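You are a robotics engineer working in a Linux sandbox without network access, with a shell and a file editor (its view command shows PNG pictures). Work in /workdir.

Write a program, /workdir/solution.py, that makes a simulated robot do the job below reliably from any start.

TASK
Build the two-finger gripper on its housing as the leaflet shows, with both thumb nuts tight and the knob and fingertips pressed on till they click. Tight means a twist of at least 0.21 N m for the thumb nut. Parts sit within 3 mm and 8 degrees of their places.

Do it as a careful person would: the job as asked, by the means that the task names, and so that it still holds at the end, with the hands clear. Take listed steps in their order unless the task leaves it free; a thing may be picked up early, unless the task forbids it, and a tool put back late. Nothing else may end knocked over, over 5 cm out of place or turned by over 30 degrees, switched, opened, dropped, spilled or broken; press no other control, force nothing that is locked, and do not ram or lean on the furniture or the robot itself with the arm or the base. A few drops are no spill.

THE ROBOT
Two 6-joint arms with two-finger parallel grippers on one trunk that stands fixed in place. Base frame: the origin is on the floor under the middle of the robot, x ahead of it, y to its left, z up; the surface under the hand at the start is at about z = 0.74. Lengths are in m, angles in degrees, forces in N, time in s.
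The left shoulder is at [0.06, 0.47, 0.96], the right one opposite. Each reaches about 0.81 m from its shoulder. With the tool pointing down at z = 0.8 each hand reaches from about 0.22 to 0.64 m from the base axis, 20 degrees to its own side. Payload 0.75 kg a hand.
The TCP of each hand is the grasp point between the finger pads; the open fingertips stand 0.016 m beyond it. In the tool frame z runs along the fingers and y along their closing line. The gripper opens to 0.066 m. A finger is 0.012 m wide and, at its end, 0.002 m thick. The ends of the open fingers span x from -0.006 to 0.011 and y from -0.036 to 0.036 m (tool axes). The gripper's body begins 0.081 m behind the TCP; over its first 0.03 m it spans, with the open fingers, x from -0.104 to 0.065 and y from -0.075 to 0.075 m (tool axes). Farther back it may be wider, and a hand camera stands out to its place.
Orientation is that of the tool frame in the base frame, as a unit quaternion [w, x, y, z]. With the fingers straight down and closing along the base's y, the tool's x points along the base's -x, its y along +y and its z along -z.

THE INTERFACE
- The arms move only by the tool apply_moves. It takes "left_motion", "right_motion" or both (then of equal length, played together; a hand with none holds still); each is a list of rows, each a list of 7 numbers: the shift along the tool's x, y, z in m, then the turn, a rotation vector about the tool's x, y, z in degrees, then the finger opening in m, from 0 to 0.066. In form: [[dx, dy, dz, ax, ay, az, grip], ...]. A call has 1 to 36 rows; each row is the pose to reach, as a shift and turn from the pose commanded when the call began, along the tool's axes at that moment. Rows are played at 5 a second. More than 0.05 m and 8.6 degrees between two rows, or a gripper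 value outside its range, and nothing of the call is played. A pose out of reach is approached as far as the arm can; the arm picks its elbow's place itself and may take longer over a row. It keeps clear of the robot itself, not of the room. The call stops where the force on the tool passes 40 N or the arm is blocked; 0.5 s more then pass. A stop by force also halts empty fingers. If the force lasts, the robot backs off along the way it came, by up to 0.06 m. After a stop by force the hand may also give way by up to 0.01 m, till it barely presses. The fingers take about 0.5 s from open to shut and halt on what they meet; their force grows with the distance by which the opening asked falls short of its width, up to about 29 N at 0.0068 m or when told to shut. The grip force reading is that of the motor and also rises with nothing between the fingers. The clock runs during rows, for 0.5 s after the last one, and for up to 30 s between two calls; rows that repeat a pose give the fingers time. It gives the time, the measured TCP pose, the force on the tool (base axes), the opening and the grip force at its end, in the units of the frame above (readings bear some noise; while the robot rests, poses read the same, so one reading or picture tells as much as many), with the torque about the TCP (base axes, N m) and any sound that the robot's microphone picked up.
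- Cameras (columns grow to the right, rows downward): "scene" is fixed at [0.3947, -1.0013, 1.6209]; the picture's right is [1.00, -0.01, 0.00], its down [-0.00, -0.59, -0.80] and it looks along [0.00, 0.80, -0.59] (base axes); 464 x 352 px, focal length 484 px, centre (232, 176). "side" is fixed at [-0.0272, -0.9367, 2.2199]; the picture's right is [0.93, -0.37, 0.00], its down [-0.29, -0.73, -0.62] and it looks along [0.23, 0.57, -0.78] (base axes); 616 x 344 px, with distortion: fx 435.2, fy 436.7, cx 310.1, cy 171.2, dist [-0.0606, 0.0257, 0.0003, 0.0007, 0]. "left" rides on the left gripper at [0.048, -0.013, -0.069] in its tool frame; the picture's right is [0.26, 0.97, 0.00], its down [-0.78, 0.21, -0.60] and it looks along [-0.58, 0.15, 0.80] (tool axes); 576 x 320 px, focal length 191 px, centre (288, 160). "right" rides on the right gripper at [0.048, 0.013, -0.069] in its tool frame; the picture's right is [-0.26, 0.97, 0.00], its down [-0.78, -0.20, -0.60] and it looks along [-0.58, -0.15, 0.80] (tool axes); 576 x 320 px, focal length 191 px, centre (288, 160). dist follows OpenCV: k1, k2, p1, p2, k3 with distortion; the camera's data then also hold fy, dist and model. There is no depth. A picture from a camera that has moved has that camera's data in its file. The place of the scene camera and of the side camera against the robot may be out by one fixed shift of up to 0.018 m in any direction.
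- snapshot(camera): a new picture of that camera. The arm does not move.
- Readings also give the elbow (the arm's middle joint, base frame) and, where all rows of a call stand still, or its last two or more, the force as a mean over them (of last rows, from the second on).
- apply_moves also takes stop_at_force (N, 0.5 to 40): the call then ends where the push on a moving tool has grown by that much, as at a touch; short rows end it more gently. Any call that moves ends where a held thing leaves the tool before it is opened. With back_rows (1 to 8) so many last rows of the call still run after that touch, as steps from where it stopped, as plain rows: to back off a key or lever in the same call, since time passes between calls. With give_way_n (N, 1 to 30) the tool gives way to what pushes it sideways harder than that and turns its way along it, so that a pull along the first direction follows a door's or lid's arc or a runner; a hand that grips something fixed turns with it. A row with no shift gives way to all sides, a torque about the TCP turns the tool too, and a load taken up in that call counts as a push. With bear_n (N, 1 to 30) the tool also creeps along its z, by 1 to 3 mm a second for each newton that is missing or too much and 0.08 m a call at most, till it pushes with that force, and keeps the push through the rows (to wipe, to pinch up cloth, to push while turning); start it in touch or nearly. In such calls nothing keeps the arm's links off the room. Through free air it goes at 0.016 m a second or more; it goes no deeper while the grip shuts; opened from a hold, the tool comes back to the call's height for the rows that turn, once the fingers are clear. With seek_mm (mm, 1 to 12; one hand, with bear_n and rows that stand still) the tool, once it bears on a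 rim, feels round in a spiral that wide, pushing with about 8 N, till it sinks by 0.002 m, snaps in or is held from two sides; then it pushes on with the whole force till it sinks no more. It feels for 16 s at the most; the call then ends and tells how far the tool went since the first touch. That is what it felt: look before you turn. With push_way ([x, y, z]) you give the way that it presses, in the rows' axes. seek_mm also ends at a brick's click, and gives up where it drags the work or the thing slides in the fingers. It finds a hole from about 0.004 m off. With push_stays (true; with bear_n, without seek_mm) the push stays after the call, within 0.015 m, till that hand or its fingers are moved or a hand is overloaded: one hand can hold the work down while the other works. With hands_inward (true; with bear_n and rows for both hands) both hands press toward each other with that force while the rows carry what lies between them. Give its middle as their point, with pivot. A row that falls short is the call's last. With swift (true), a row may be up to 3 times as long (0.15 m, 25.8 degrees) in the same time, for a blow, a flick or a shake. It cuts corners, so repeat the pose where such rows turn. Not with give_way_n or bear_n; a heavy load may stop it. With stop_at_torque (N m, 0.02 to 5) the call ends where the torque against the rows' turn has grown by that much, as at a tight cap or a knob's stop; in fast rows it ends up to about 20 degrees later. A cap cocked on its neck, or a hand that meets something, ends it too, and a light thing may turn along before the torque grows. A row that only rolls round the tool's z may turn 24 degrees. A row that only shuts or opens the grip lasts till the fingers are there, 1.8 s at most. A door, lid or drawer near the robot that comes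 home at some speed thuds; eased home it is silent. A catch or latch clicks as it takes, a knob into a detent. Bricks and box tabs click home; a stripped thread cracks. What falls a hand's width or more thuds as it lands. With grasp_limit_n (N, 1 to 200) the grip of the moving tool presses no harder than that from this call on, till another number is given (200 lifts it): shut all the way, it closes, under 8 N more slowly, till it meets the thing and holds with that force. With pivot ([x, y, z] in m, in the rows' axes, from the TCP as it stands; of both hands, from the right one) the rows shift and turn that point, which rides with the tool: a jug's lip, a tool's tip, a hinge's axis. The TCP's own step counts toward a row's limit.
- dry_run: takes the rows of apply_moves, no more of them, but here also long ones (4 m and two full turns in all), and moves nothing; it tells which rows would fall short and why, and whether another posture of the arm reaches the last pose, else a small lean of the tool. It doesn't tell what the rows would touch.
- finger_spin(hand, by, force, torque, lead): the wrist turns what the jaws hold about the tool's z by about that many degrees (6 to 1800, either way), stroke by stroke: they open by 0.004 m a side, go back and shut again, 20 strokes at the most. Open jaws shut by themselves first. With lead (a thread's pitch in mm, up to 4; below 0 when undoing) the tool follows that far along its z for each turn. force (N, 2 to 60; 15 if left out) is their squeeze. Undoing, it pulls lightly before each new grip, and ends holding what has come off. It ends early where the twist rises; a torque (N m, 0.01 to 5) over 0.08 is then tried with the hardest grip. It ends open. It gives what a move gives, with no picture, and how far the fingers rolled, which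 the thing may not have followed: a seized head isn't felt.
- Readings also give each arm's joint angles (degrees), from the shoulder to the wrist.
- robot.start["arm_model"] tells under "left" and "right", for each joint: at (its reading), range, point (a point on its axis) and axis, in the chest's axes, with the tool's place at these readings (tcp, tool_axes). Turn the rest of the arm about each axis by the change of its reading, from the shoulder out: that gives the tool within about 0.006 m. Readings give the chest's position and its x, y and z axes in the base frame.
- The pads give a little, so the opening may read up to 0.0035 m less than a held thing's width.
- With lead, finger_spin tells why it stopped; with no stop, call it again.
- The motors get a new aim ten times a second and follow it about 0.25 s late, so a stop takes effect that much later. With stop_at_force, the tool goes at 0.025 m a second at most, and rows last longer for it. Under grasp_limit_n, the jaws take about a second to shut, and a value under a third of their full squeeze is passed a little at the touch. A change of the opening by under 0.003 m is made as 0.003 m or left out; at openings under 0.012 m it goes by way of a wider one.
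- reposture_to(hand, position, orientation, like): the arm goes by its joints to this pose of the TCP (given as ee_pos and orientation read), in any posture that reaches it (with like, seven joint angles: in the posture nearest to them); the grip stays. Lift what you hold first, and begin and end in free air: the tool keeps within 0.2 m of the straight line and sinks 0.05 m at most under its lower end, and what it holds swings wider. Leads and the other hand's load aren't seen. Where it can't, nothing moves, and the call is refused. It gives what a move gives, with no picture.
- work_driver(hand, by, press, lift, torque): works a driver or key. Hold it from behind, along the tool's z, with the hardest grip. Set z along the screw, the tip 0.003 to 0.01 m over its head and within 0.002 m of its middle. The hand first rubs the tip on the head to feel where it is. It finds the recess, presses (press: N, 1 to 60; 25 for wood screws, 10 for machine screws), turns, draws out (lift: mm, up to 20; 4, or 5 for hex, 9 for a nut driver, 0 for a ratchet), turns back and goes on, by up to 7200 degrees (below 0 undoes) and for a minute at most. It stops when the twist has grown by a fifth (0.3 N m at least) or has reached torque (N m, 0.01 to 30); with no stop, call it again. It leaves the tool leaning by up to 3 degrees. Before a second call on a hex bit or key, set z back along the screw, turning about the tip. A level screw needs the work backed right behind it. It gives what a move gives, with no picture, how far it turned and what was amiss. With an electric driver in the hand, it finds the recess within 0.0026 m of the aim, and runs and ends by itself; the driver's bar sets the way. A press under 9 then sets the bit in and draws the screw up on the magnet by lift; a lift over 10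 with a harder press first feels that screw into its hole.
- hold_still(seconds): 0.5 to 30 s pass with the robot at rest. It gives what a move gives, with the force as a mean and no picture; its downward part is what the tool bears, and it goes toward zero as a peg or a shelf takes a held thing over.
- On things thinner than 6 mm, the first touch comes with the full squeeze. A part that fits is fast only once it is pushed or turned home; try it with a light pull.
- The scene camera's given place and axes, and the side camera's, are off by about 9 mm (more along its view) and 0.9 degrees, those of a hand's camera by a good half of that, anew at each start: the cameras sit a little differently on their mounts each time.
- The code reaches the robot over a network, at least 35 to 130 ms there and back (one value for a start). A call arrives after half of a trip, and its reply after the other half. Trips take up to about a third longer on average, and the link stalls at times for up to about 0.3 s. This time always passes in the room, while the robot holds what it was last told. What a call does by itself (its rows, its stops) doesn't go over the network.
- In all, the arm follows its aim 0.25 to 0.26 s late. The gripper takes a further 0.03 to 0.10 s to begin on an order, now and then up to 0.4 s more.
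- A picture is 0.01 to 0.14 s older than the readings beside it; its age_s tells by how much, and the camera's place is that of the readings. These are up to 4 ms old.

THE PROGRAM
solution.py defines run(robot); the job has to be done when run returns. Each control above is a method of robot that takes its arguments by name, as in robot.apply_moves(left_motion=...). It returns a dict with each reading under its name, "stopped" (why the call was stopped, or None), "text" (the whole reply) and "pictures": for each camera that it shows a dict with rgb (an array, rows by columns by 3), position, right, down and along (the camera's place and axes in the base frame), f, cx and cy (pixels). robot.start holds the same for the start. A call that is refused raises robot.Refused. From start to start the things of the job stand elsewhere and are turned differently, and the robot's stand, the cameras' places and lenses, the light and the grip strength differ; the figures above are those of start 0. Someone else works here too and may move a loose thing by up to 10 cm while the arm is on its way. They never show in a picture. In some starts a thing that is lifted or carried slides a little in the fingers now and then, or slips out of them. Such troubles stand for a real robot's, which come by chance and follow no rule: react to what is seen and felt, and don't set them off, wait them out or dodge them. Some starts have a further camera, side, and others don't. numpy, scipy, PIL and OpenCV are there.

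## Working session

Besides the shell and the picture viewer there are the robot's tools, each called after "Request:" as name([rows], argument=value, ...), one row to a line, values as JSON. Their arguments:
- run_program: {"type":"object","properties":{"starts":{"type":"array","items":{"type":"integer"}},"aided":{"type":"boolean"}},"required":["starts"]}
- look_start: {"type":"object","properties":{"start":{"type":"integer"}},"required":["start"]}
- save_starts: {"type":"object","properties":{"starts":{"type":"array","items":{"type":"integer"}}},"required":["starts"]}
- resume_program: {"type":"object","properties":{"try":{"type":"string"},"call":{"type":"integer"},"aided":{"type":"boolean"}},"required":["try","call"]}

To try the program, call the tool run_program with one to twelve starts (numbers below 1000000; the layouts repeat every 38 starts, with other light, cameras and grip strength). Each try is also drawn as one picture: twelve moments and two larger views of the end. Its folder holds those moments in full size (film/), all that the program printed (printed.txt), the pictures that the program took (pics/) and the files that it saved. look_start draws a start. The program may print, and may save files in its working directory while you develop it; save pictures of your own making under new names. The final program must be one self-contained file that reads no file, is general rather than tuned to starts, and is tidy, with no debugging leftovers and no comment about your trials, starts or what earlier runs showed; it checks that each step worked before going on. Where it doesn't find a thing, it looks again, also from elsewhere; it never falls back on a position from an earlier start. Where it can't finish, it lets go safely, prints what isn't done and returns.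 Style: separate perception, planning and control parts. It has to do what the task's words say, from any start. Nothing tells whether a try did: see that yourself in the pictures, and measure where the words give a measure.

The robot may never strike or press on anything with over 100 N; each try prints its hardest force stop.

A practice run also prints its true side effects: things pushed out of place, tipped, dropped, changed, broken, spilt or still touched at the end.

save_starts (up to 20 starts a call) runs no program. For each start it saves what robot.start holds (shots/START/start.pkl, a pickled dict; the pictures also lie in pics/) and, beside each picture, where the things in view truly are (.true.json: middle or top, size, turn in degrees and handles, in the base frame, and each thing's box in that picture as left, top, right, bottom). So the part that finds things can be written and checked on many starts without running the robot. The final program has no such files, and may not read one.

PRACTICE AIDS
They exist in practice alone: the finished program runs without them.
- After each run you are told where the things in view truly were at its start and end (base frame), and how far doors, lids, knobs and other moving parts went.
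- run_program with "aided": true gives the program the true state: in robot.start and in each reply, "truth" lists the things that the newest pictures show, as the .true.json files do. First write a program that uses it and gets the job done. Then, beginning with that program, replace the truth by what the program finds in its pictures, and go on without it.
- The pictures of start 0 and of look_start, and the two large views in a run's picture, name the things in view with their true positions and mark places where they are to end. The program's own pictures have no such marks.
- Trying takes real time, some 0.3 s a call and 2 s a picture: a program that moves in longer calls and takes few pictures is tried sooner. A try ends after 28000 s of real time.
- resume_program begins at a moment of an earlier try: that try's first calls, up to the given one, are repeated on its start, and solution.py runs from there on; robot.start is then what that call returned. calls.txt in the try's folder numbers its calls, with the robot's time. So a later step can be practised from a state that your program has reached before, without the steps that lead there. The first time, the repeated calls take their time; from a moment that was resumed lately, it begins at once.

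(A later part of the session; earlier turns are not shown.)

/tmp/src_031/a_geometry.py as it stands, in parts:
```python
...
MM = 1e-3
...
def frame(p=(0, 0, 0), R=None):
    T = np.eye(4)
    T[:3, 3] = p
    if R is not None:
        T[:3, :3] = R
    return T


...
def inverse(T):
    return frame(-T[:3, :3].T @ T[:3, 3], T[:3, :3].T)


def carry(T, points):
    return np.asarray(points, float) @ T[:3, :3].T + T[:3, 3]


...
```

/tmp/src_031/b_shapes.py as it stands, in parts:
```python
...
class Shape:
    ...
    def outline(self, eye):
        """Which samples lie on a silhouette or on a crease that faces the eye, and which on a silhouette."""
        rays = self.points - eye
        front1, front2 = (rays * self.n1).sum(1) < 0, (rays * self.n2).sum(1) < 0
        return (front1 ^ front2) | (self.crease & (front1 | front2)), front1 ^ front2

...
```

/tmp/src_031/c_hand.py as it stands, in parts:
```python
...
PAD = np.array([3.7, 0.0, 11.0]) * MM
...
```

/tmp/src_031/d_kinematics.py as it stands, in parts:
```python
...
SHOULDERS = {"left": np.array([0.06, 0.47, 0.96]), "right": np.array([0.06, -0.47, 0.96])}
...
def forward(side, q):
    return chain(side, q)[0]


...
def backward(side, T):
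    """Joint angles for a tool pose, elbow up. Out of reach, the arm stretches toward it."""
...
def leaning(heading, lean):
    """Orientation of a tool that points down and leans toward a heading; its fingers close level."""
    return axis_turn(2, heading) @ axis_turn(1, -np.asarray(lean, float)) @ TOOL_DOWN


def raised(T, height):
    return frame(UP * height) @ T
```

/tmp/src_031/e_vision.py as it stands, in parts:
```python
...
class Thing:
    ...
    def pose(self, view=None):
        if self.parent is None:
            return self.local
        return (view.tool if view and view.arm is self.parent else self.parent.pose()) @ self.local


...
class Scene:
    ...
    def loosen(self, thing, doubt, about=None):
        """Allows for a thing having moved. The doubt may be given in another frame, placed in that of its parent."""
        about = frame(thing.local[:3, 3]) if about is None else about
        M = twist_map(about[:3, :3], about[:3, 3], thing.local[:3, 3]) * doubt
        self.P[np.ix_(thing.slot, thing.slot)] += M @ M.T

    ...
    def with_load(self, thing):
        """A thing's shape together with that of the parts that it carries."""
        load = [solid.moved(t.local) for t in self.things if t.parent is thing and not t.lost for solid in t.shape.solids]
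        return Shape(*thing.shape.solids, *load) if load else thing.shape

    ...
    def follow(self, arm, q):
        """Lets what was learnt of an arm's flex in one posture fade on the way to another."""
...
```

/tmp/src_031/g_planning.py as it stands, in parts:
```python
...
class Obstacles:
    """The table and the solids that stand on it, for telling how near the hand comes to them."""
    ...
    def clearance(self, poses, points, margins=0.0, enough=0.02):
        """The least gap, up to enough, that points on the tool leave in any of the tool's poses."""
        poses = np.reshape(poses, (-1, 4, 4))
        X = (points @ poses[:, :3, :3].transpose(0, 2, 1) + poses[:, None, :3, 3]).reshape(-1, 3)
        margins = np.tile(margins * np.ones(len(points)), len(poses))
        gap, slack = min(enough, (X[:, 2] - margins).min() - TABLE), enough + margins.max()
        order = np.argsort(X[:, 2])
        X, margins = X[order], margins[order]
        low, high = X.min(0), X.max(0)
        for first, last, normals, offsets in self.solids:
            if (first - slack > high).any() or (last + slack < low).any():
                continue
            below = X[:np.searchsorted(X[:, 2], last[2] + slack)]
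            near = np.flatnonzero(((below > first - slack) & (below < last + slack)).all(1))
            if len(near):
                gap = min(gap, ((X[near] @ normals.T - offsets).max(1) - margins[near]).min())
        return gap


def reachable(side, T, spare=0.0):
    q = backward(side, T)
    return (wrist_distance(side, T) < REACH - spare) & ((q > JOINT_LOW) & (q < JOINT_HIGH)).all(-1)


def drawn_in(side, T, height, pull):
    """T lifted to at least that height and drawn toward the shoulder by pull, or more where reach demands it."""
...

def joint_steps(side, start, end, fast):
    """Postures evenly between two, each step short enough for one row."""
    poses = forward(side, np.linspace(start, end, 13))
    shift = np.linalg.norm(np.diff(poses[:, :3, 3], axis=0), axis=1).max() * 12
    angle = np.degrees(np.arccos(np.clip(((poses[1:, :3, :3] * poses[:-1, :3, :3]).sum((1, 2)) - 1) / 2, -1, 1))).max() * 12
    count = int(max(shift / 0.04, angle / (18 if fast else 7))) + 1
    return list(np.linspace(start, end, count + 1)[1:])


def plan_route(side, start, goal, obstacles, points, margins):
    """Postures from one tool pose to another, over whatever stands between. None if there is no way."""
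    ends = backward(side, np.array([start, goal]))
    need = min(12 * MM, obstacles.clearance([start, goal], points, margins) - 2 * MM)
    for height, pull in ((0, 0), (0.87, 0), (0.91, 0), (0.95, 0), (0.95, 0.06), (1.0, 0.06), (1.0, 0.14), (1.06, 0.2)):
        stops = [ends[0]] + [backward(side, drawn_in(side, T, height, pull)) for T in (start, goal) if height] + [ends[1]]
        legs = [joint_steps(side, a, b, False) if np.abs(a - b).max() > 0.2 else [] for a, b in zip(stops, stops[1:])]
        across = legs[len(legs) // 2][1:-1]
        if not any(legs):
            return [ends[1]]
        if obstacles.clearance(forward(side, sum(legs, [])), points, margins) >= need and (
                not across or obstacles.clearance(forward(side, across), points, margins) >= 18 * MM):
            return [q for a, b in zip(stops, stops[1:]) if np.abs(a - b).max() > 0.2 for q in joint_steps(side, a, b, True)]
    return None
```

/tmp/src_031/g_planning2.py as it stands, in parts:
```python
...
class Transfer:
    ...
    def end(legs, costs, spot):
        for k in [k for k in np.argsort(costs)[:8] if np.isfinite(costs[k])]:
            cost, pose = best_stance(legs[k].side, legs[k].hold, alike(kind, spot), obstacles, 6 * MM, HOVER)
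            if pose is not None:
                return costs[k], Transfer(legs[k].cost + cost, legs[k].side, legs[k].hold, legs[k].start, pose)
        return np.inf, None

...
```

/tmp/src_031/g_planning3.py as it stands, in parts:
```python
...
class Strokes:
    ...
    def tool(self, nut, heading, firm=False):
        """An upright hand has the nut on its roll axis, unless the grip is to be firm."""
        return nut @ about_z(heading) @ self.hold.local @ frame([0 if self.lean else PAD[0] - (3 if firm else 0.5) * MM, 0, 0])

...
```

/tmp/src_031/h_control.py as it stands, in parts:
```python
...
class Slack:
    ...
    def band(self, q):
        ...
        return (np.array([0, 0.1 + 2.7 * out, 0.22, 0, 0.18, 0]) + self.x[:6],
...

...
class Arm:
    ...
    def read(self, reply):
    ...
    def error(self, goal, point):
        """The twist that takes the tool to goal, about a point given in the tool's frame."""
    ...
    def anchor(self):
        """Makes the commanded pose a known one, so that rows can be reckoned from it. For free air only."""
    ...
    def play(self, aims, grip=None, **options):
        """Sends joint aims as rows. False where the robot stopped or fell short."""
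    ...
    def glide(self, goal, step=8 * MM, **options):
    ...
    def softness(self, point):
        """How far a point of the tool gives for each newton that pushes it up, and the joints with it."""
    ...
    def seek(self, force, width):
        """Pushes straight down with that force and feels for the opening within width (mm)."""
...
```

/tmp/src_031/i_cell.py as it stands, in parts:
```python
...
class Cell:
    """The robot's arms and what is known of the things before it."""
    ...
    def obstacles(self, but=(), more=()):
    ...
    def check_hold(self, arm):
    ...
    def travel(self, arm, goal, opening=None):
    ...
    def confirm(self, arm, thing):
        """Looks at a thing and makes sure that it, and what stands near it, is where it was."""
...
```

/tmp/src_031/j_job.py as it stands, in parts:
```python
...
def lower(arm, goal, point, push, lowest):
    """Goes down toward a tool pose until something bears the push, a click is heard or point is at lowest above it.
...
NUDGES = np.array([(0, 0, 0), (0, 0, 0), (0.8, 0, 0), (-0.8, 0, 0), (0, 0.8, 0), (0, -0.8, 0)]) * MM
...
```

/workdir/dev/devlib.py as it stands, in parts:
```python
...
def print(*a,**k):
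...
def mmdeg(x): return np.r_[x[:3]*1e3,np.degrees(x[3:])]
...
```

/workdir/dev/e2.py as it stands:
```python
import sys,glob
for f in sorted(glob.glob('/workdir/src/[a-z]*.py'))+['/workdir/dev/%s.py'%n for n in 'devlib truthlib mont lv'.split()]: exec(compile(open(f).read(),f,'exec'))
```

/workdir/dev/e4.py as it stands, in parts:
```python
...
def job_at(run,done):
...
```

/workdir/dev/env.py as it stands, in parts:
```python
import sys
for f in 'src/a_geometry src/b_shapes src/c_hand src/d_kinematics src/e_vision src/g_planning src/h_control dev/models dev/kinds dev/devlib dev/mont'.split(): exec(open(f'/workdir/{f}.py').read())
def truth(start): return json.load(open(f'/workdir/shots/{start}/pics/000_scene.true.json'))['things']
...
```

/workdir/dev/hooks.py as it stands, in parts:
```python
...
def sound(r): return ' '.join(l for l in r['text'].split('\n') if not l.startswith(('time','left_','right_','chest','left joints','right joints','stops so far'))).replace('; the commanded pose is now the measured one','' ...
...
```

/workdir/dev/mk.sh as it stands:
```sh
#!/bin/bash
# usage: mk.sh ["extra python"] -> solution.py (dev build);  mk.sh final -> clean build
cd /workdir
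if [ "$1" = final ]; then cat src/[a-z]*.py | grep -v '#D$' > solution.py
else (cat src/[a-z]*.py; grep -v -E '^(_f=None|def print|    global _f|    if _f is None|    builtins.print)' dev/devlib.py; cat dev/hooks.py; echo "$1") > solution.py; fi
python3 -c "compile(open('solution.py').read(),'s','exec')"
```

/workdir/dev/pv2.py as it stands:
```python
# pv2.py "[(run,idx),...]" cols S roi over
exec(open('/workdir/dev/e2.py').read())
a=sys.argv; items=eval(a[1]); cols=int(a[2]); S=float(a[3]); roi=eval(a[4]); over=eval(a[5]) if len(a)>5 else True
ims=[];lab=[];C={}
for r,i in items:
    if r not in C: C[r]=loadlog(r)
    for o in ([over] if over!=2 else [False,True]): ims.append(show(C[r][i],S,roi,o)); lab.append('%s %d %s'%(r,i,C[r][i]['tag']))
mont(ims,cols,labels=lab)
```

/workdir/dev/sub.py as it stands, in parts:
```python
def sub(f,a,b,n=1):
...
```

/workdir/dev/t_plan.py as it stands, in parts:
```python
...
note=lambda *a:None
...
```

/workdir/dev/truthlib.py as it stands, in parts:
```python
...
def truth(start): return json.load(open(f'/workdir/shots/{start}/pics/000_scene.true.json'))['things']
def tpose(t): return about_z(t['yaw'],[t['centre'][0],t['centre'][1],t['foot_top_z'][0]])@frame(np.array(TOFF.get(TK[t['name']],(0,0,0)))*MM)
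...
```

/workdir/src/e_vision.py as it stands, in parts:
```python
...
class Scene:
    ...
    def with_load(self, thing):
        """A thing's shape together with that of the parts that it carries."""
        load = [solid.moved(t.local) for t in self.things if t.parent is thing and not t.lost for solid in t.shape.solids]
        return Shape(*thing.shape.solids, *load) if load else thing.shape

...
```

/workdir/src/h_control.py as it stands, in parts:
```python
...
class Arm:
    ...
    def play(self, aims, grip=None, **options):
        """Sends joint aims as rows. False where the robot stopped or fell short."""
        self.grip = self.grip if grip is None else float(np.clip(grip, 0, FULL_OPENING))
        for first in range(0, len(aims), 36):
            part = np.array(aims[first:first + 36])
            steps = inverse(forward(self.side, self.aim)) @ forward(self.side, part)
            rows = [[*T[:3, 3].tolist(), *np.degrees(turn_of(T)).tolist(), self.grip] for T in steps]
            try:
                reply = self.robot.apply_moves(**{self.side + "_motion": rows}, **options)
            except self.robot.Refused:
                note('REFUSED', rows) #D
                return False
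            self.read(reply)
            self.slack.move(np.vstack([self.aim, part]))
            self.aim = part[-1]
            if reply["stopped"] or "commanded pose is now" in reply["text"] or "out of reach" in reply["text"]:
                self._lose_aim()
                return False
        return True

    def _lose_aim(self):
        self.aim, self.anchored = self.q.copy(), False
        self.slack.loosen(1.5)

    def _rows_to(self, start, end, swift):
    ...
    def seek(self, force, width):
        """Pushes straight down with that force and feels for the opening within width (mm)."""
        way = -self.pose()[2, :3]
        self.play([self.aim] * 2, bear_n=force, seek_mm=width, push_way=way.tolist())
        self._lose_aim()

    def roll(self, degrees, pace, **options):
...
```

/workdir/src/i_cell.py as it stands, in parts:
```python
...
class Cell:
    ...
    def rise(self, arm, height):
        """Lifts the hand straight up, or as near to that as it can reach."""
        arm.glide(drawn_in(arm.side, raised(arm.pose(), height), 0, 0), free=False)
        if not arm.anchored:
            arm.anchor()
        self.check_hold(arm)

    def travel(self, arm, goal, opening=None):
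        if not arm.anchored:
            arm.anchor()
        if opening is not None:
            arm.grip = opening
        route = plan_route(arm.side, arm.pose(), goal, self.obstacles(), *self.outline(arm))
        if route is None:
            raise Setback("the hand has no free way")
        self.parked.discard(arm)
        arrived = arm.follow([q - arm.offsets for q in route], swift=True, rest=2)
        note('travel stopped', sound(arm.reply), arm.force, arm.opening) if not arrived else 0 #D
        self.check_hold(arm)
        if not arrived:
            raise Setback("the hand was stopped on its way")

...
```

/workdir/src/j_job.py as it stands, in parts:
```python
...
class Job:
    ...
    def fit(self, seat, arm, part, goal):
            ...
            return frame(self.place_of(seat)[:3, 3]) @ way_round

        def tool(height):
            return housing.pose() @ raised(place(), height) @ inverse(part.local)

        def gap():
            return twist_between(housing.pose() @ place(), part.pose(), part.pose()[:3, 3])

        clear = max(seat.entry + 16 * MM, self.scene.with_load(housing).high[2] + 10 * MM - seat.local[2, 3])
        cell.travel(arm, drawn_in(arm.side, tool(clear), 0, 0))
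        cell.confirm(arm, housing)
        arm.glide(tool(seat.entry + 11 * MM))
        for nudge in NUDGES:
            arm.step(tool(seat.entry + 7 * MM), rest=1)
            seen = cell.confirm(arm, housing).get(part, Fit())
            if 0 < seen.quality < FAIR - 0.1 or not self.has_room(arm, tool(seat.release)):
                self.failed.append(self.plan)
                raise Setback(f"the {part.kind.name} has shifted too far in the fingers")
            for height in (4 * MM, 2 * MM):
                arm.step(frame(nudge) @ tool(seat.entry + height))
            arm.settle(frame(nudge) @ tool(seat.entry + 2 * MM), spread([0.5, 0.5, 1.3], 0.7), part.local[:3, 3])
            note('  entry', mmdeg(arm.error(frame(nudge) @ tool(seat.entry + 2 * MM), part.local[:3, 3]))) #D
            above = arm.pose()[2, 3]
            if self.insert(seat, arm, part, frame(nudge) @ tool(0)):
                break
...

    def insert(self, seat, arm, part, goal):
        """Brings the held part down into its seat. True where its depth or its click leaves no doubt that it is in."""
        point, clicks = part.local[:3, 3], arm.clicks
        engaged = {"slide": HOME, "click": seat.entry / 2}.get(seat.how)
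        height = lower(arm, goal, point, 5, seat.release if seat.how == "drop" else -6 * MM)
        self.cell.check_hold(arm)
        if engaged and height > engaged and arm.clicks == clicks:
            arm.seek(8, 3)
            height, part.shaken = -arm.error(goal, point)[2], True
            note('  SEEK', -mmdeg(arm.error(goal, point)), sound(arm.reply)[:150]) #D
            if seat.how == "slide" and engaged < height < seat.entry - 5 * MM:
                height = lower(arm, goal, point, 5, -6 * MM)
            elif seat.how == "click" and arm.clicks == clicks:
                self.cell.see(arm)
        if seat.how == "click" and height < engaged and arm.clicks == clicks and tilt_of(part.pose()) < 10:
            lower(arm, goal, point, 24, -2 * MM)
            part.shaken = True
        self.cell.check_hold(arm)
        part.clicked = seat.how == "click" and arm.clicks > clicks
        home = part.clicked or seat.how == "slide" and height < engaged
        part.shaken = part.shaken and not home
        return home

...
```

```bash
cd /workdir; cat > /tmp/t1.py <<'EOF'
exec(open('/workdir/dev/e4.py').read())
job=job_at('031_start26',5); c=job.cell; arm=c.arms['left']; ob=c.obstacles(); P,M=c.outline(arm)
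print(arm.pose()[:3,3],arm.q,arm.offsets,arm.anchored)
goal=frame([0.30, SHOULDERS[arm.side][1], 1.03], leaning(0, 10))
r=plan_route('left',arm.pose(),goal,ob,P,M)
for q in [backward('left',arm.pose())]+r:
    T=forward('left',q); print(q.round(0),T[:3,3]*1e3,'%.1f'%(ob.clearance(T,P,M,.05)*1e3), 'H %.1f'%(Obstacles([(c.scene.with_load(c.housing),c.housing.pose())]).clearance(T,P,M,.05)*1e3))
print(c.housing.pose()[:3,3],carry(c.housing.pose(),np.array([[.063,0,.104],[-.063,0,.104]])))
EOF
python3 /tmp/t1.py; python3 dev/pv2.py "[('031_start26',i) for i in (65,66)]" 2 1.5 "(0,0,576,320)" 1
```

```text
[ 0.5  -0.01  0.83] [-46.72  58.49  41.44  -2.4   56.05  -3.7 ] [-0.39 -0.29  0.82  2.78  2.95 -0.05] True
[-47.  58.  42.   0.  59.  -4.] [504.35  -6.66 825.73] -2.1 H -2.1
[-45.  54.  47.   0.  60.  -4.] [516.65  20.74 849.22] 13.6 H 13.6
[-42.  49.  51.   0.  61.  -3.] [526.09  49.49 871.9 ] 46.4 H 46.4
[-40.  44.  55.   0.  61.  -3.] [532.59  79.31 893.63] 50.0 H 50.0
[-37.  40.  60.   0.  62.  -3.] [536.1  109.87 914.26] 50.0 H 50.0
[-35.  35.  64.   0.  63.  -3.] [536.61 140.87 933.69] 50.0 H 50.0
[-32.  31.  68.   0.  64.  -3.] [534.14 171.98 951.77] 50.0 H 50.0
[-30.  26.  72.   0.  65.  -2.] [528.75 202.9  968.42] 50.0 H 50.0
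[-27.  21.  77.   0.  66.  -2.] [520.53 233.33 983.52] 50.0 H 50.0
[-25.  17.  81.   0.  67.  -2.] [509.61 262.98 996.98] 50.0 H 50.0
[-22.  12.  85.   0.  68.  -2.] [ 496.17  291.58 1008.73] 50.0 H 50.0
[-20.   8.  90.   0.  68.  -2.] [ 480.38  318.88 1018.7 ] 50.0 H 50.0
[-17.   3.  94.   0.  69.  -1.] [ 462.47  344.66 1026.83] 50.0 H 50.0
[-15.  -2.  98.   0.  70.  -1.] [ 442.68  368.72 1033.07] 50.0 H 50.0
[-12.  -6. 102.   0.  71.  -1.] [ 421.27  390.9  1037.4 ] 50.0 H 50.0
[-10. -11. 107.   0.  72.  -1.] [ 398.51  411.06 1039.79] 50.0 H 50.0
[ -7. -15. 111.   0.  73.  -1.] [ 374.71  429.1  1040.23] 50.0 H 50.0
[ -5. -20. 115.   0.  74.  -0.] [ 350.16  444.95 1038.73] 50.0 H 50.0
[ -2. -25. 120.   0.  74.  -0.] [ 325.15  458.58 1035.31] 50.0 H 50.0
[  0. -29. 124.   0.  75.   0.] [ 300.  470. 1030.] 50.0 H 50.0
[ 0.49 -0.06  0.74] [[ 0.49 -0.12  0.84]
 [ 0.48  0.    0.84]]
```

View /workdir/v/m.png

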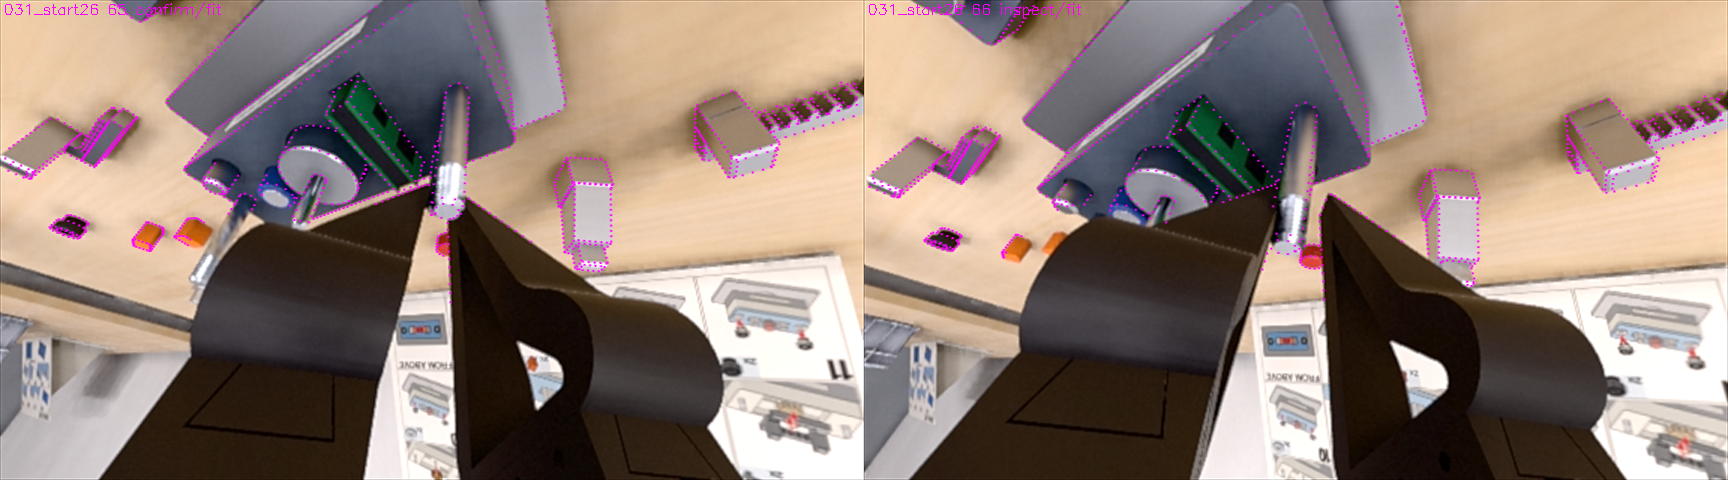

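```bash
cd /workdir; python3 - <<'EOF'
exec(open('/workdir/dev/e2.py').read())
print([(t['name'][:8],[round(x,2) for x in tpose(t)[:2,3].tolist()]) for t in truth(0) if t['name'] in TK])
EOF
for r in 027 028 029 030 031; do python3 dev/sum.py $r '!,SLID,LEFT,THUD,seek,q' 2>/dev/null | grep -E '^ +(11|18|19) .*seek' | cut -c1-250; done; ls runs | sed 's/_start.*//' | uniq -c | tail -8
```

```text
[('gripper ', [0.42, 0.13]), ('motor', [0.27, 0.32]), ('driver b', [0.56, 0.33]), ('capacito', [0.23, 0.18]), ('rack gui', [0.31, 0.44]), ('gripper ', [0.47, 0.34]), ('pinion', [0.43, -0.17]), ('guide bu', [0.46, -0.27]), ('toothed ', [0.6, -0.28]), ('thick wa', [0.27, -0.02]), ('gripper ', [0.2, 0.04]), ('dowel pi', [0.32, 0.26]), ('toothed ', [0.3, -0.24]), ('thick wa', [0.27, -0.07]), ('gripper ', [0.49, 0.0]), ('pinion k', [0.4, -0.07])]
  11 knob L0 cant 0 0 seek
  18 fingertip L15 cant 0 0 seek
  11 knob R15 cant 0 0 seek D-2.0 q0.40 !knob did not click q0.42 !knob did not click
  11 MOVE knob R0 cant 0 0 knob L8 cant 0 0 seek
  11 knob L8 cant 0 0 seek
  18 fingertip R22 cant 0 0 seek
  18 fingertip R22 cant 0 0 seek
  18 fingertip R0 cant 0 0 seek
  11 knob R29 cant 0 0 seek SLID(0.37>0.74 -0.8,-5.1,-41) D15.6 !knob has shifted too far in  knob L29 cant 0 0
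     12 024
      2 025
      6 026
     12 027
      1 028
      1 029
     12 030
     12 031
```

```bash
cd /workdir; for f in runs/027*/log.txt runs/030*/log.txt runs/031*/log.txt; do awk -v F=$f '/^CHECKPOINT/{c=$2} c==11&&/INSTALL|entry|lower|SEEK/{a=a "\n" substr($0,1,170)} c==11&&/SEEK/{s=1} END{if(s)print F a}' $f; done | head -60; cat > /tmp/exp1.py <<'EOF'
def run(robot):
    cell=Cell(robot); arm=cell.arms['right']; arm.anchor()
    def z(): return arm.read_pose[2,3]*1e3
    def raw(dz,**k):
        d=inverse(arm.read_pose)[:3,:3]@np.array([0,0,dz*MM]); r=robot.apply_moves(right_motion=[[*d.tolist(),0,0,0,0.0]]*3,**k); arm.read(r); return r
    for xy in ((0.36,-0.42),(0.61,-0.43)):
      for how in ('none','seek','force'):
        T=frame([*xy,0.86],leaning(0,0 if xy[0]<.5 else 15)); 
        arm.grip=0.0; arm.follow([q for q in joint_steps('right',arm.q,backward('right',T),True)],swift=True,rest=2)
        arm.glide(raised(T,-0.085)); h=lower(arm,raised(T,-0.104),PAD,4,-0.03); print(xy,how,'down z %.1f aim z %.1f'%(z(),forward('right',arm.aim)[2,3]*1e3),'band',arm.slack.band(arm.q))
        if how=='seek': arm.seek(8,3); print(sound(arm.reply), 'commanded' in arm.reply['text'])
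        if how=='force': r=raw(-30,stop_at_force=6); print(sound(r),'commanded' in r['text'])
        z0=z(); out=[]
        for k in range(10): raw(4); out.append('%.1f'%(z()-z0))
        print('   up',*out); z0=z(); out=[]
        for k in range(8): raw(-4); out.append('%.1f'%(z()-z0))
        print('   down',*out)
        raw(30); arm.anchor()
EOF
dev/mk.sh "$(cat /tmp/exp1.py)"
```

```text
runs/030_start17/log.txt
INSTALL knob left lean 0 cant 0 0 w 0.022 cost 0.3 t 584
  entry [-0.16  0.27  0.91  0.19  0.24  0.03]
  lower 6.3/-0(0.4,-0.8)0 5.8/2(1.5,-1.2)10 5.7/4(1.4,-1.1)12r-2
  SEEK [-0.81 -2.92 -0.01 -1.17 -2.09  0.33] the left tool went since the first touch: [-0.0032, -0.0006, -0.0062]
  lower 0.2/3(-1.4,-2.6)4 0.2/5(-1.4,-2.5)5r-6 0.1/8(-1.4,-2.5)7r-4 0.0/10(-1.4,-2.2)10r-2 -0.1/13(-1.4,-2.1)13r-2 -0.2/17(-1.4,-2.0)18r6 -0.4/20(-1.3,-1.4)19r4 -3.5/21(-
runs/030_start18/log.txt
INSTALL knob right lean 15 cant 0 0 w 0.022 cost 2.7 t 569
  entry [ 0.18  0.71 -0.4   0.32 -0.12  0.06]
  lower 10.2/2(-0.0,0.8)-1 6.8/1(-0.2,0.5)3 6.5/4(0.3,1.6)-2 6.7/6(0.6,1.3)1r11 6.5/9(0.7,1.3)8r-7
  SEEK [ 4.82  8.83  0.49  2.69 -2.37  0.09] the right tool went since the first touch: [0.0017, 0.0046, -0.0055]
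  lower 2.2/4(-0.2,3.4)-1r-5 2.2/7(0.1,3.1)2r-1 2.2/9(0.1,2.9)3r-5 1.4/12(0.5,2.2)11r18 .. 0.4/25(0.8,2.0)15r14 0.2/28(0.8,1.9)19r18 0.1/32(0.7,1.9)21r16 0.2/35(1.0,2.1)2
  lower 9.0/2(0.4,-1.1)13 9.0/4(0.9,-1.7)15r9 9.0/7(0.4,-1.3)12r3 9.0/9(0.1,-0.9)12r-0 .. 8.8/20(-0.1,-0.6)22r11 8.8/23(-0.1,-0.6)20r4 8.7/26(-0.3,-0.5)21r-1 8.6/30(-0.3,
  lower 9.3/2(-0.2,-0.6)6 9.2/4(-0.2,-0.6)8r-2 9.1/7(-0.1,-0.8)13r8 9.0/9(-0.2,-0.6)15r12 9.1/13(-0.5,0.1)13r1 9.1/16(-0.6,0.1)16r5 9.0/20(-0.6,-0.1)19r8 8.9/23(-0.5,-0.2
  lower 9.3/2(0.8,-1.4)1 9.3/4(1.3,-2.2)8r5 9.2/7(1.3,-2.1)11r3 9.1/9(1.3,-2.1)15r7 .. 9.2/16(-0.1,-1.0)12r-5 9.1/19(-0.0,-1.2)17r8 8.9/23(0.1,-1.2)21r6 9.0/26(-0.2,-0.3)
  lower 8.8/1(-0.5,-0.3)0 8.6/4(-0.1,-1.2)12 8.6/6(-0.1,-1.0)10r-4 8.6/9(-0.4,-0.9)7r-8 .. 8.5/16(-0.4,-0.7)18r7 8.3/19(-0.6,-0.8)19r4 8.2/22(-1.0,-0.3)23r13 8.3/26(-1.1,
  lower 9.8/2(0.6,-0.9)-1 9.1/4(1.0,-0.8)-1 8.7/6(1.1,-1.1)12r5 8.5/8(0.5,-0.3)6r-8 .. 8.3/17(1.0,-0.9)18r8 8.2/21(0.9,-0.9)20r6 8.1/24(0.8,-0.9)22r12 8.2/28(0.6,-0.6)18r
  lower 9.2/-0(0.0,0.3)1 8.6/2(0.1,-0.9)3 7.6/3(0.9,-2.9)13 7.4/6(-0.0,-2.0)7r-7 2.6/3(-1.4,0.8)11 2.8/6(-0.4,0.1)16r6 1.7/8(-1.1,0.4)12r-2heard: snap
runs/030_start19/log.txt
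  lower 2.7/0(-0.2,-0.1)2 0.6/1(-0.4,0.4)1 -0.7/2(-0.5,0.9)6 -0.8/5(-0.0,1.7)13r-2
INSTALL knob left lean 8 cant 0 0 w 0.022 cost 1.6 t 675
  entry [ 0.47  0.01  1.09 -0.02  0.01  0.04]
  lower 6.9/1(0.1,-0.3)2 5.8/2(1.0,-0.7)6 5.3/4(1.5,-1.1)10
  SEEK [ 1.34 -0.82  0.02 -0.59 -0.49  0.7 ] the left tool went since the first touch: [-0.0002, 0.0005, -0.005]
  lower 0.4/3(0.8,-0.6)4 0.1/5(1.0,-0.7)11r4 0.2/8(0.4,-0.7)7r-4 0.2/10(0.3,-0.5)11r5 0.1/14(0.2,-0.4)13r6 -1.0/16(-0.6,0.2)17r13heard: snap
runs/030_start22/log.txt
INSTALL knob left lean 8 cant 0 0 w 0.022 cost 0.8 t 749
  entry [-0.39  0.49 -0.91 -0.27 -0.4   0.02]
  lower 6.5/-2(-0.2,0.1)-1 6.3/2(0.7,-0.6)1 5.9/4(0.5,-0.4)8r-1
  SEEK [ 0.97  0.99 -0.32 -1.17 -1.17  0.06] the left tool went since the first touch: [-0.001, 0.0026, -0.0014] heard: snap stopped in row 2 (left hand): it sank and bea
runs/031_start46/log.txt
INSTALL knob right lean 29 cant 0 0 w 0.022 cost 10.6 t 609
  entry [ 0.42  0.17  0.28  0.07 -0.3   0.3 ]
  lower 7.6/0(-0.6,0.1)-2 9.1/4(0.2,1.3)2r-1 7.1/5(-0.9,-0.7)0r-13 7.0/7(-0.6,-0.5)4r-6 6.9/10(-0.6,-0.3)5r-1
  SEEK [-1.62 -0.89  1.19  2.41 -2.22 -0.62] the right tool went since the first touch: [-0.0036, -0.0045, -0.0053] stopped in row 2 (right hand): it sank and bears again
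  lower 19.8/21(-0.1,3.4)-0r-14 16.6/21(-3.2,-2.4)-0r-15 14.7/23(-3.1,-1.6)3r3 10.6/22(-3.4,-1.9)1r-2 .. 7.3/43(-2.8,-2.4)13r1 7.3/47(-2.5,-2.1)13r-12 7.2/50(-2.2,-1.9)16
  lower 8.3/1(0.6,0.6)2 6.5/2(-0.1,0.7)3 5.0/3(0.4,0.3)2 2.6/3(1.8,1.1)2 2.1/5(1.7,0.9)7r-0
INSTALL knob left lean 29 cant 0 0 w 0.022 cost 7.8 t 650
  entry [-0.21  0.36  0.02  0.21 -0.08  0.17]
  lower 7.9/0(0.1,0.1)2 8.1/3(1.0,-0.8)5 7.1/5(1.0,-0.2)3r1 2.3/2(-0.9,0.9)7 2.7/5(1.4,-0.9)6r-1 2.0/7(0.5,-1.0)7r1
  lower 2.1/3(0.6,-1.0)8 2.2/5(0.7,-1.0)8r-3 1.8/7(0.7,-1.0)10r3 1.6/10(0.6,-1.0)10r2 1.5/13(0.5,-0.9)11r-1 1.5/17(0.2,-0.7)13r1 1.0/19(-0.3,-0.3)16r-3heard: snap
```

Request:
run_program(starts=[0], aided=true)

```text
start 0: the program ran to its end; ended at 244 s after 193 calls; force stops 0; side effects: none; picture: runs/032_start0/film.png
truly, at the start (base frame, m): gripper housing middle [0.418, 0.128, 0.792], turned -162.0 degrees; motor middle [0.27, 0.315, 0.772], turned 71.0 degrees; driver board middle [0.555, 0.332, 0.756], turned -167.0 degrees; capacitor middle [0.235, 0.185, 0.756], turned 51.0 degrees; rack guide middle [0.314, 0.436, 0.755], turned -145.0 degrees; gripper cover middle [0.472, 0.342, 0.744], turned -115.0 degrees; pinion middle [0.43, -0.168, 0.76], turned -56.0 degrees; guide bush middle [0.463, -0.274, 0.748], turned 49.0 degrees; toothed rack middle [0.606, -0.286, 0.76], turned -117.0 degrees; thick washer middle [0.268, -0.019, 0.766], turned -94.0 degrees; gripper finger middle [0.205, 0.042, 0.772], turned -136.0 degrees; dowel pin middle [0.317, 0.257, 0.753], turned -46.0 degrees; toothed rack middle [0.292, -0.247, 0.76], turned 130.0 degrees; thick washer middle [0.265, -0.065, 0.766], turned -94.0 degrees; gripper finger middle [0.492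, 0.002, 0.772], turned 168.0 degrees; pinion knob middle [0.402, -0.073, 0.746], turned 102.0 degrees
truly, at the end (base frame, m): gripper housing middle [0.418, 0.128, 0.792], turned -162.0 degrees; motor middle [0.27, 0.315, 0.772], turned 71.0 degrees; driver board middle [0.555, 0.332, 0.756], turned -167.0 degrees; capacitor middle [0.235, 0.185, 0.756], turned 51.0 degrees; rack guide middle [0.314, 0.436, 0.755], turned -145.0 degrees; gripper cover middle [0.472, 0.342, 0.744], turned -115.0 degrees; pinion middle [0.43, -0.168, 0.76], turned -56.0 degrees; guide bush middle [0.463, -0.274, 0.748], turned 49.0 degrees; toothed rack middle [0.606, -0.286, 0.76], turned -117.0 degrees; toothed rack middle [0.292, -0.247, 0.76], turned 130.0 degrees; gripper finger middle [0.492, 0.002, 0.772], turned 168.0 degrees; pinion knob middle [0.402, -0.073, 0.746], turned 102.0 degrees; fingertip middle [0.524, -0.214, 0.751], turned 26.0 degrees; thumb nut middle [0.334, 0.014, 0.752], turned -59.0 degrees; fingertip middle [0.39, -0.264, 0.751], turned 37.0 degrees; leaflet middle [0.713, 0.09, 0.873], turned -81.0 degrees
(0.36, -0.42) none down z 755.5 aim z 755.1 band (array([-0.04,  0.87,  0.18, -0.  ,  0.17, -0.  ]), array([0.15, 0.88, 0.42, 0.15, 0.18, 0.18]))
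   up 0.4 0.1 0.9 5.9 9.4 12.5 17.1 20.4 24.7 28.6
   down 0.2 0.6 -1.1 -5.1 -8.3 -13.1 -16.5 -21.0
(0.36, -0.42) seek down z 755.4 aim z 754.7 band (array([-0.03,  0.82,  0.33, -0.  ,  0.19, -0.  ]), array([0.15, 0.86, 0.45, 0.15, 0.19, 0.18]))
the right tool went since the first touch: [-0.0026, 0.0026, 0.0002] False
   up 0.3 0.1 0.2 3.0 7.2 11.2 15.5 19.5 22.3 25.9
   down 0.3 0.2 -2.0 -6.0 -9.6 -13.5 -17.1 -21.9
(0.36, -0.42) force down z 755.3 aim z 755.1 band (array([-0.  ,  0.93,  0.07, -0.01,  0.2 , -0.07]), array([0.15, 0.88, 0.44, 0.15, 0.18, 0.17]))
stopped in row 1 (right hand): the force on the tool changed by as much as was asked; the commanded pose now lies on the row's line, as far along as the tool got True
   up 0.2 0.5 4.6 9.4 12.9 17.5 21.8 25.8 29.7 32.9
   down 0.1 0.0 -1.7 -5.6 -9.8 -13.1 -16.8 -21.3
(0.61, -0.43) none down z 756.7 aim z 758.3 band (array([ 0.03,  1.51,  0.17, -0.01,  0.3 , -0.09]), array([0.16, 1.21, 0.45, 0.15, 0.17, 0.17]))
   up 0.0 0.1 0.1 0.1 -0.1 0.2 1.9 6.7 10.6 14.1
   down 0.4 0.8 1.2 1.4 2.0 -0.4 -4.8 -8.7
(0.61, -0.43) seek down z 756.9 aim z 760.6 band (array([ 0.03,  1.59,  0.17, -0.07,  0.3 , -0.08]), array([0.16, 1.24, 0.43, 0.16, 0.18, 0.17]))
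the right tool went since the first touch: [-0.0084, 0.0005, 0.0002] False
   up 0.0 0.1 0.0 0.1 0.0 0.0 -0.1 -0.2 1.5 5.8
   down 0.2 0.4 0.9 1.2 0.8 -4.8 -6.0 -6.2
(0.61, -0.43) force down z 756.8 aim z 761.6 band (array([ 0.04,  1.58,  0.13, -0.1 ,  0.27, -0.02]), array([0.16, 1.24, 0.43, 0.16, 0.19, 0.17]))
stopped in row 1 (right hand): the force on the tool changed by as much as was asked; the commanded pose now lies on the row's line, as far along as the tool got True
   up 0.1 0.1 0.1 0.7 4.1 9.3 11.4 17.1 19.1 24.4
   down 0.3 0.8 1.3 1.9 2.0 0.6 -3.6 -9.3
```

```bash
cd /workdir; cat > /tmp/ed2.py <<'EOF'
exec(open('dev/sub.py').read())
sub('h_control','''                self._lose_aim()
                return False
        return True

    def _lose_aim(self):
        self.aim, self.anchored = self.q.copy(), False
        self.slack.loosen(1.5)
''','''                self._guess_aim(0.75)
                return False
        return True

    def _guess_aim(self, sag_share, lead=0.0):
        """Reckons the aim from the readings, after a call in which the robot has changed it."""
        self.aim, self.anchored = self.q - sag_share * self.slack.band(self.q)[0] + lead, False
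        self.slack.loosen(1.5)
''')
sub('h_control','''        self.play([self.aim] * 2, bear_n=force, seek_mm=width, push_way=way.tolist())
        self._lose_aim()
''','''        if self.play([self.aim] * 2, bear_n=force, seek_mm=width, push_way=way.tolist()):
            self._guess_aim(1.0, self.slack.band(self.q)[1] * np.eye(6)[1] - force * self.softness(PAD)[1])
''')
sub('i_cell','''        arm.glide(drawn_in(arm.side, raised(arm.pose(), height), 0, 0), free=False)
        if not arm.anchored:
            arm.anchor()
        self.check_hold(arm)
''','''        goal = drawn_in(arm.side, raised(arm.pose(), height), 0, 0)
        arm.glide(goal, free=False)
        if not arm.anchored:
            arm.anchor()
        if arm.error(goal, PAD)[2] > 6 * MM:
            note('  rise short', mmdeg(arm.error(goal, PAD))) #D
            arm.glide(goal, free=False)
        self.check_hold(arm)
''')
sub('g_planning','''        margins = np.tile(margins * np.ones(len(points)), len(poses))
''','''        margins = (margins * np.ones((len(poses), len(points)))).ravel()
''')
sub('g_planning','''def joint_steps(side, start, end, fast):
    """Postures evenly between two, each step short enough for one row."""
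''','''def joint_steps(side, start, end, longest, widest):
    """Postures evenly between two, the tool's steps no longer and its turns no wider than that."""
''')
sub('g_planning','''    count = int(max(shift / 0.04, angle / (18 if fast else 7))) + 1
''','''    count = int(max(shift / longest, angle / widest)) + 1
''')
s=open('src/g_planning.py').read(); i=s.index('def plan_route')
open('src/g_planning.py','w').write(s[:i]+'''def plan_route(side, start, goal, obstacles, points, margins):
    """Postures from one tool pose to another, over whatever stands between. None if there is no way.

    The room round the hand has to grow as it moves off sideways from either end.
    """
    ends = [start, goal]
    rooms = [obstacles.clearance(T, points, margins, 14 * MM) - 2 * MM for T in ends]
    for growth in (0.35, 0.1):
        for height, pull in ((0, 0), (0.87, 0), (0.91, 0), (0.95, 0), (0.95, 0.06), (1.0, 0.06), (1.0, 0.14), (1.06, 0.2)):
            stops = backward(side, np.array([start] + [drawn_in(side, T, height, pull) for T in ends if height] + [goal]))
            legs = [(a, b) for a, b in zip(stops, stops[1:]) if np.abs(a - b).max() > 0.2]
            if not legs:
                return [stops[-1]]
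            poses = forward(side, [q for leg in legs for q in joint_steps(side, *leg, 8 * MM, 4)])
            needs = np.min([room + growth * np.linalg.norm((poses - T)[:, :2, 3], axis=1) for room, T in zip(rooms, ends)], 0)
            if obstacles.clearance(poses, points, margins + np.minimum(needs, 18 * MM)[:, None], 1 * MM) >= 0:
                return [q for leg in legs for q in joint_steps(side, *leg, 0.04, 18) + [leg[1]]]
    return None
''')
sub('i_cell','''swift=True, rest=2)''','''swift=True, rest=1)''')
sub('j_job','''        clear = max(seat.entry + 16 * MM, self.scene.with_load(housing).high[2] + 10 * MM - seat.local[2, 3])
        cell.travel(arm, drawn_in(arm.side, tool(clear), 0, 0))
        cell.confirm(arm, housing)
        arm.glide(tool(seat.entry + 11 * MM))
        for nudge in NUDGES:
''','''        clear = max(seat.entry + 16 * MM, self.scene.with_load(housing).high[2] + 10 * MM - seat.local[2, 3])
        for attempt, nudge in enumerate(NUDGES):
            if part.shape.radius > 0.05:
                self.look_past(arm, tool(clear))
            if part.shape.radius > 0.05 or not attempt:
                cell.travel(arm, drawn_in(arm.side, tool(clear), 0, 0))
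                cell.confirm(arm, housing)
                arm.glide(tool(seat.entry + 11 * MM))
''')
sub('j_job','''    def insert(self, seat, arm, part, goal):''','''    def look_past(self, arm, tool):
        """Looks at the housing from beside a tool pose at which the held part hides it."""
        across = np.r_[tool[:2, 1], 0] * np.sign(arm.mount[1, 3])
        for shift in (-65 * MM, 100 * MM):
            pose = frame(shift * across) @ tool
            if reachable(arm.side, pose, 2 * MM) and self.cell.obstacles().clearance(pose, *self.cell.outline(arm)) > 8 * MM:
                self.cell.travel(arm, pose)
                self.cell.confirm(arm, self.housing)
                return

    def insert(self, seat, arm, part, goal):''')
sub('e_vision','''for t in self.things if t.parent is thing and not t.lost for solid''','''for t in self.things if t.parent is thing for solid''')
EOF
python3 /tmp/ed2.py; grep -n 'joint_steps\|_lose_aim' src/*.py dev/*.py | cut -c1-150; cat src/g_planning3.py | sed -n 1,50p; cat dev/t_plan.py
```

```text
src/g_planning.py:72:def joint_steps(side, start, end, longest, widest):
src/g_planning.py:94:            poses = forward(side, [q for leg in legs for q in joint_steps(side, *leg, 8 * MM, 4)])
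src/g_planning.py:97:                return [q for leg in legs for q in joint_steps(side, *leg, 0.04, 18) + [leg[1]]]


# ======================================================================================
# Planning: where to look from, and how to turn a nut
# ======================================================================================

# The left hand's x, y, heading and lean for a sweep of the table; the right hand's are mirrored.
SWEEP = ((0.26, 0.44, -90, -20), (0.26, 0.35, -90, -20), (0.32, 0.36, -60, -20), (0.42, 0.36, 0, -20), (0.5, 0.36, 0, -20),
         (0.5, 0.28, -30, -20), (0.54, 0.28, -60, -10), (0.54, 0.2, -60, 0), (0.5, 0.12, 0, 10), (0.42, 0.1, -40, -5),
         (0.34, 0.06, 10, -20), (0.3, 0.01, 0, -20), (0.3, 0.14, -30, -20))
# The heights and the turns of the heading by which one sweep differs from the next.
SWEEP_VARIANTS = ((0.9, 0), (0.93, 25), (0.89, -25))


def sweep_poses(side, height, swing):
    way = 1 if side == "left" else -1
    poses = [frame([x, way * y, height], leaning(way * (heading + swing), lean)) for x, y, heading, lean in SWEEP]
    return [T for T in poses if reachable(side, T)]


def viewpoints(point, distance, count, obstacles, outlines):
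    """Of the arms with these outlines, the one that looks at a point best, and tool poses that face it from different sides."""
    looks = [(heading, lean) for heading in range(-180, 180, 30) for lean in (-15, 0, 15, 30, 42)]
    poses = np.array([frame(point - distance * R[:, 2], R) for R in (leaning(*look) for look in looks)])
    headings, leans = np.array(looks, float).T
    best = np.inf, None, []
    for side, outline in outlines.items():
        costs, chosen, total = posture_cost(side, poses, 0.01) + (leans / 20) ** 2, [], 0.0
        while len(chosen) < count and np.isfinite(costs.min()):
            k = costs.argmin()
            if obstacles.clearance(poses[k], *outline) > 12 * MM:
                chosen, total = chosen + [k], total + costs[k]
                costs += 12 * np.exp(-(wrap(headings - headings[k]) / 40) ** 2)
            costs[k] = np.inf
        total += 30 * (count - len(chosen))
        if total < best[0]:
            best = total, side, sorted(poses[chosen], key=lambda T: backward(side, T)[5])
    return best[1:]


class Strokes:
    """The headings through which one hand, leaning by so much, can carry a nut round clockwise."""

    GAP = 7 * MM

    def __init__(self, side, lean, headings):
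        self.side, self.lean, self.headings = side, lean, headings
        self.hold = Hold(NUT.grips[0], 0, lean, 11)

    def tool(self, nut, heading, firm=False):
exec(open('/workdir/dev/e4.py').read())
note=lambda *a:None
POOL=np.array([t['centre'][:2] for s in range(28) for t in truth(s) if t['name'] in ('gripper finger','guide bush','pinion','toothed rack')])
def truth_job(s):
    rng=np.random.default_rng(s); s%=100
    job=job_at('026_start4',0); sc=job.scene; T=truth(s); sc.fixtures[1:]=[(LEAFLET,frame([0.68,0,TABLE]))]
    for t in sc.things:
        if t.kind is not WASHER: t.lost=True
    W=[np.array(t['centre']) for t in T if t['name']=='thick washer']
    for t in T:
        k=TK[t['name']]
        if k is not WASHER:
            th=[x for x in sc.things if x.kind is k and x.lost][0]; sc.put(th,None,tpose(t),spread(0,0))
    W.sort(key=lambda w:-w[1]); d=unit(W[1]-W[0]); h=[x for x in sc.things if x.kind is HOLDER][0]
    sc.put(h,None,about_z(np.degrees(np.arctan2(d[1],d[0])),np.r_[(W[0]-d*0.0225)[:2],TABLE]),spread(0,0))
    for t in sc.things:
        if t.lost:
            ob=job.cell.obstacles()
            for k in rng.permutation(len(POOL)):
                if ob.level_distance(POOL[k:k+1])[0]>0.045: break
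            sc.put(t,None,about_z(rng.uniform(0,360),np.r_[POOL[k],TABLE]),spread(0,0))
    return job
def simulate(job):
    c=job.cell; sc=c.scene; out=[]
    for seat in SEATS:
        for _ in range(8):
            parts=[t for t in sc.things if t.kind is seat.kind and not t.gone() and t not in job.placed.values()]
            if not parts: out.append('NOPART '+seat.kind.name); break
            try:
                early=job.shut_in(seat)
                if early: out.append('E')
                part,plan,direct=(*early,False) if early else job.choose(seat,parts,seat.entry+16*MM)
            except Setback as e:
                out.append('DEAD:'+seat.kind.name); part=parts[0]; direct=True; plan=None
            if plan and (not direct and (early or plan.cost>5 or part.kind is not seat.kind) or plan.cost>12): out.append('%s%s %s%d%s%s c%.0f'%('' if direct else 'mv ',part.kind.name[-6:],plan.side[0],plan.hold.lean,'/%d/%d'%(plan.hold.cant,plan.hold.skew) if not plan.hold.exact else '','',plan.cost))
            if direct:
                sc.put(part,job.housing,seat.local,spread(0,0)); job.placed[seat]=part
                if seat.how=='screw':
                    st=plan_strokes(job.housing.pose()@frame(raised(seat.local,seat.release)[:3,3]),c.obstacles([part]))
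                    out+=['NOSTROKES'] if st is None else ['N%s%d:%d'%(st.side[0],st.lean,np.ptp(st.headings))] if st.lean else []
                break
            sc.put(part,None,plan.goal,spread(0,0))
        else: out.append('LOOP')
    return out
if __name__=='__main__':
  for r in sys.argv[1:]:
    t0=time.time(); o=simulate(truth_job(int(r)) if r.isdigit() else job_at(r,0)); print(r,'%.0fs'%(time.time()-t0),'; '.join(o))
```

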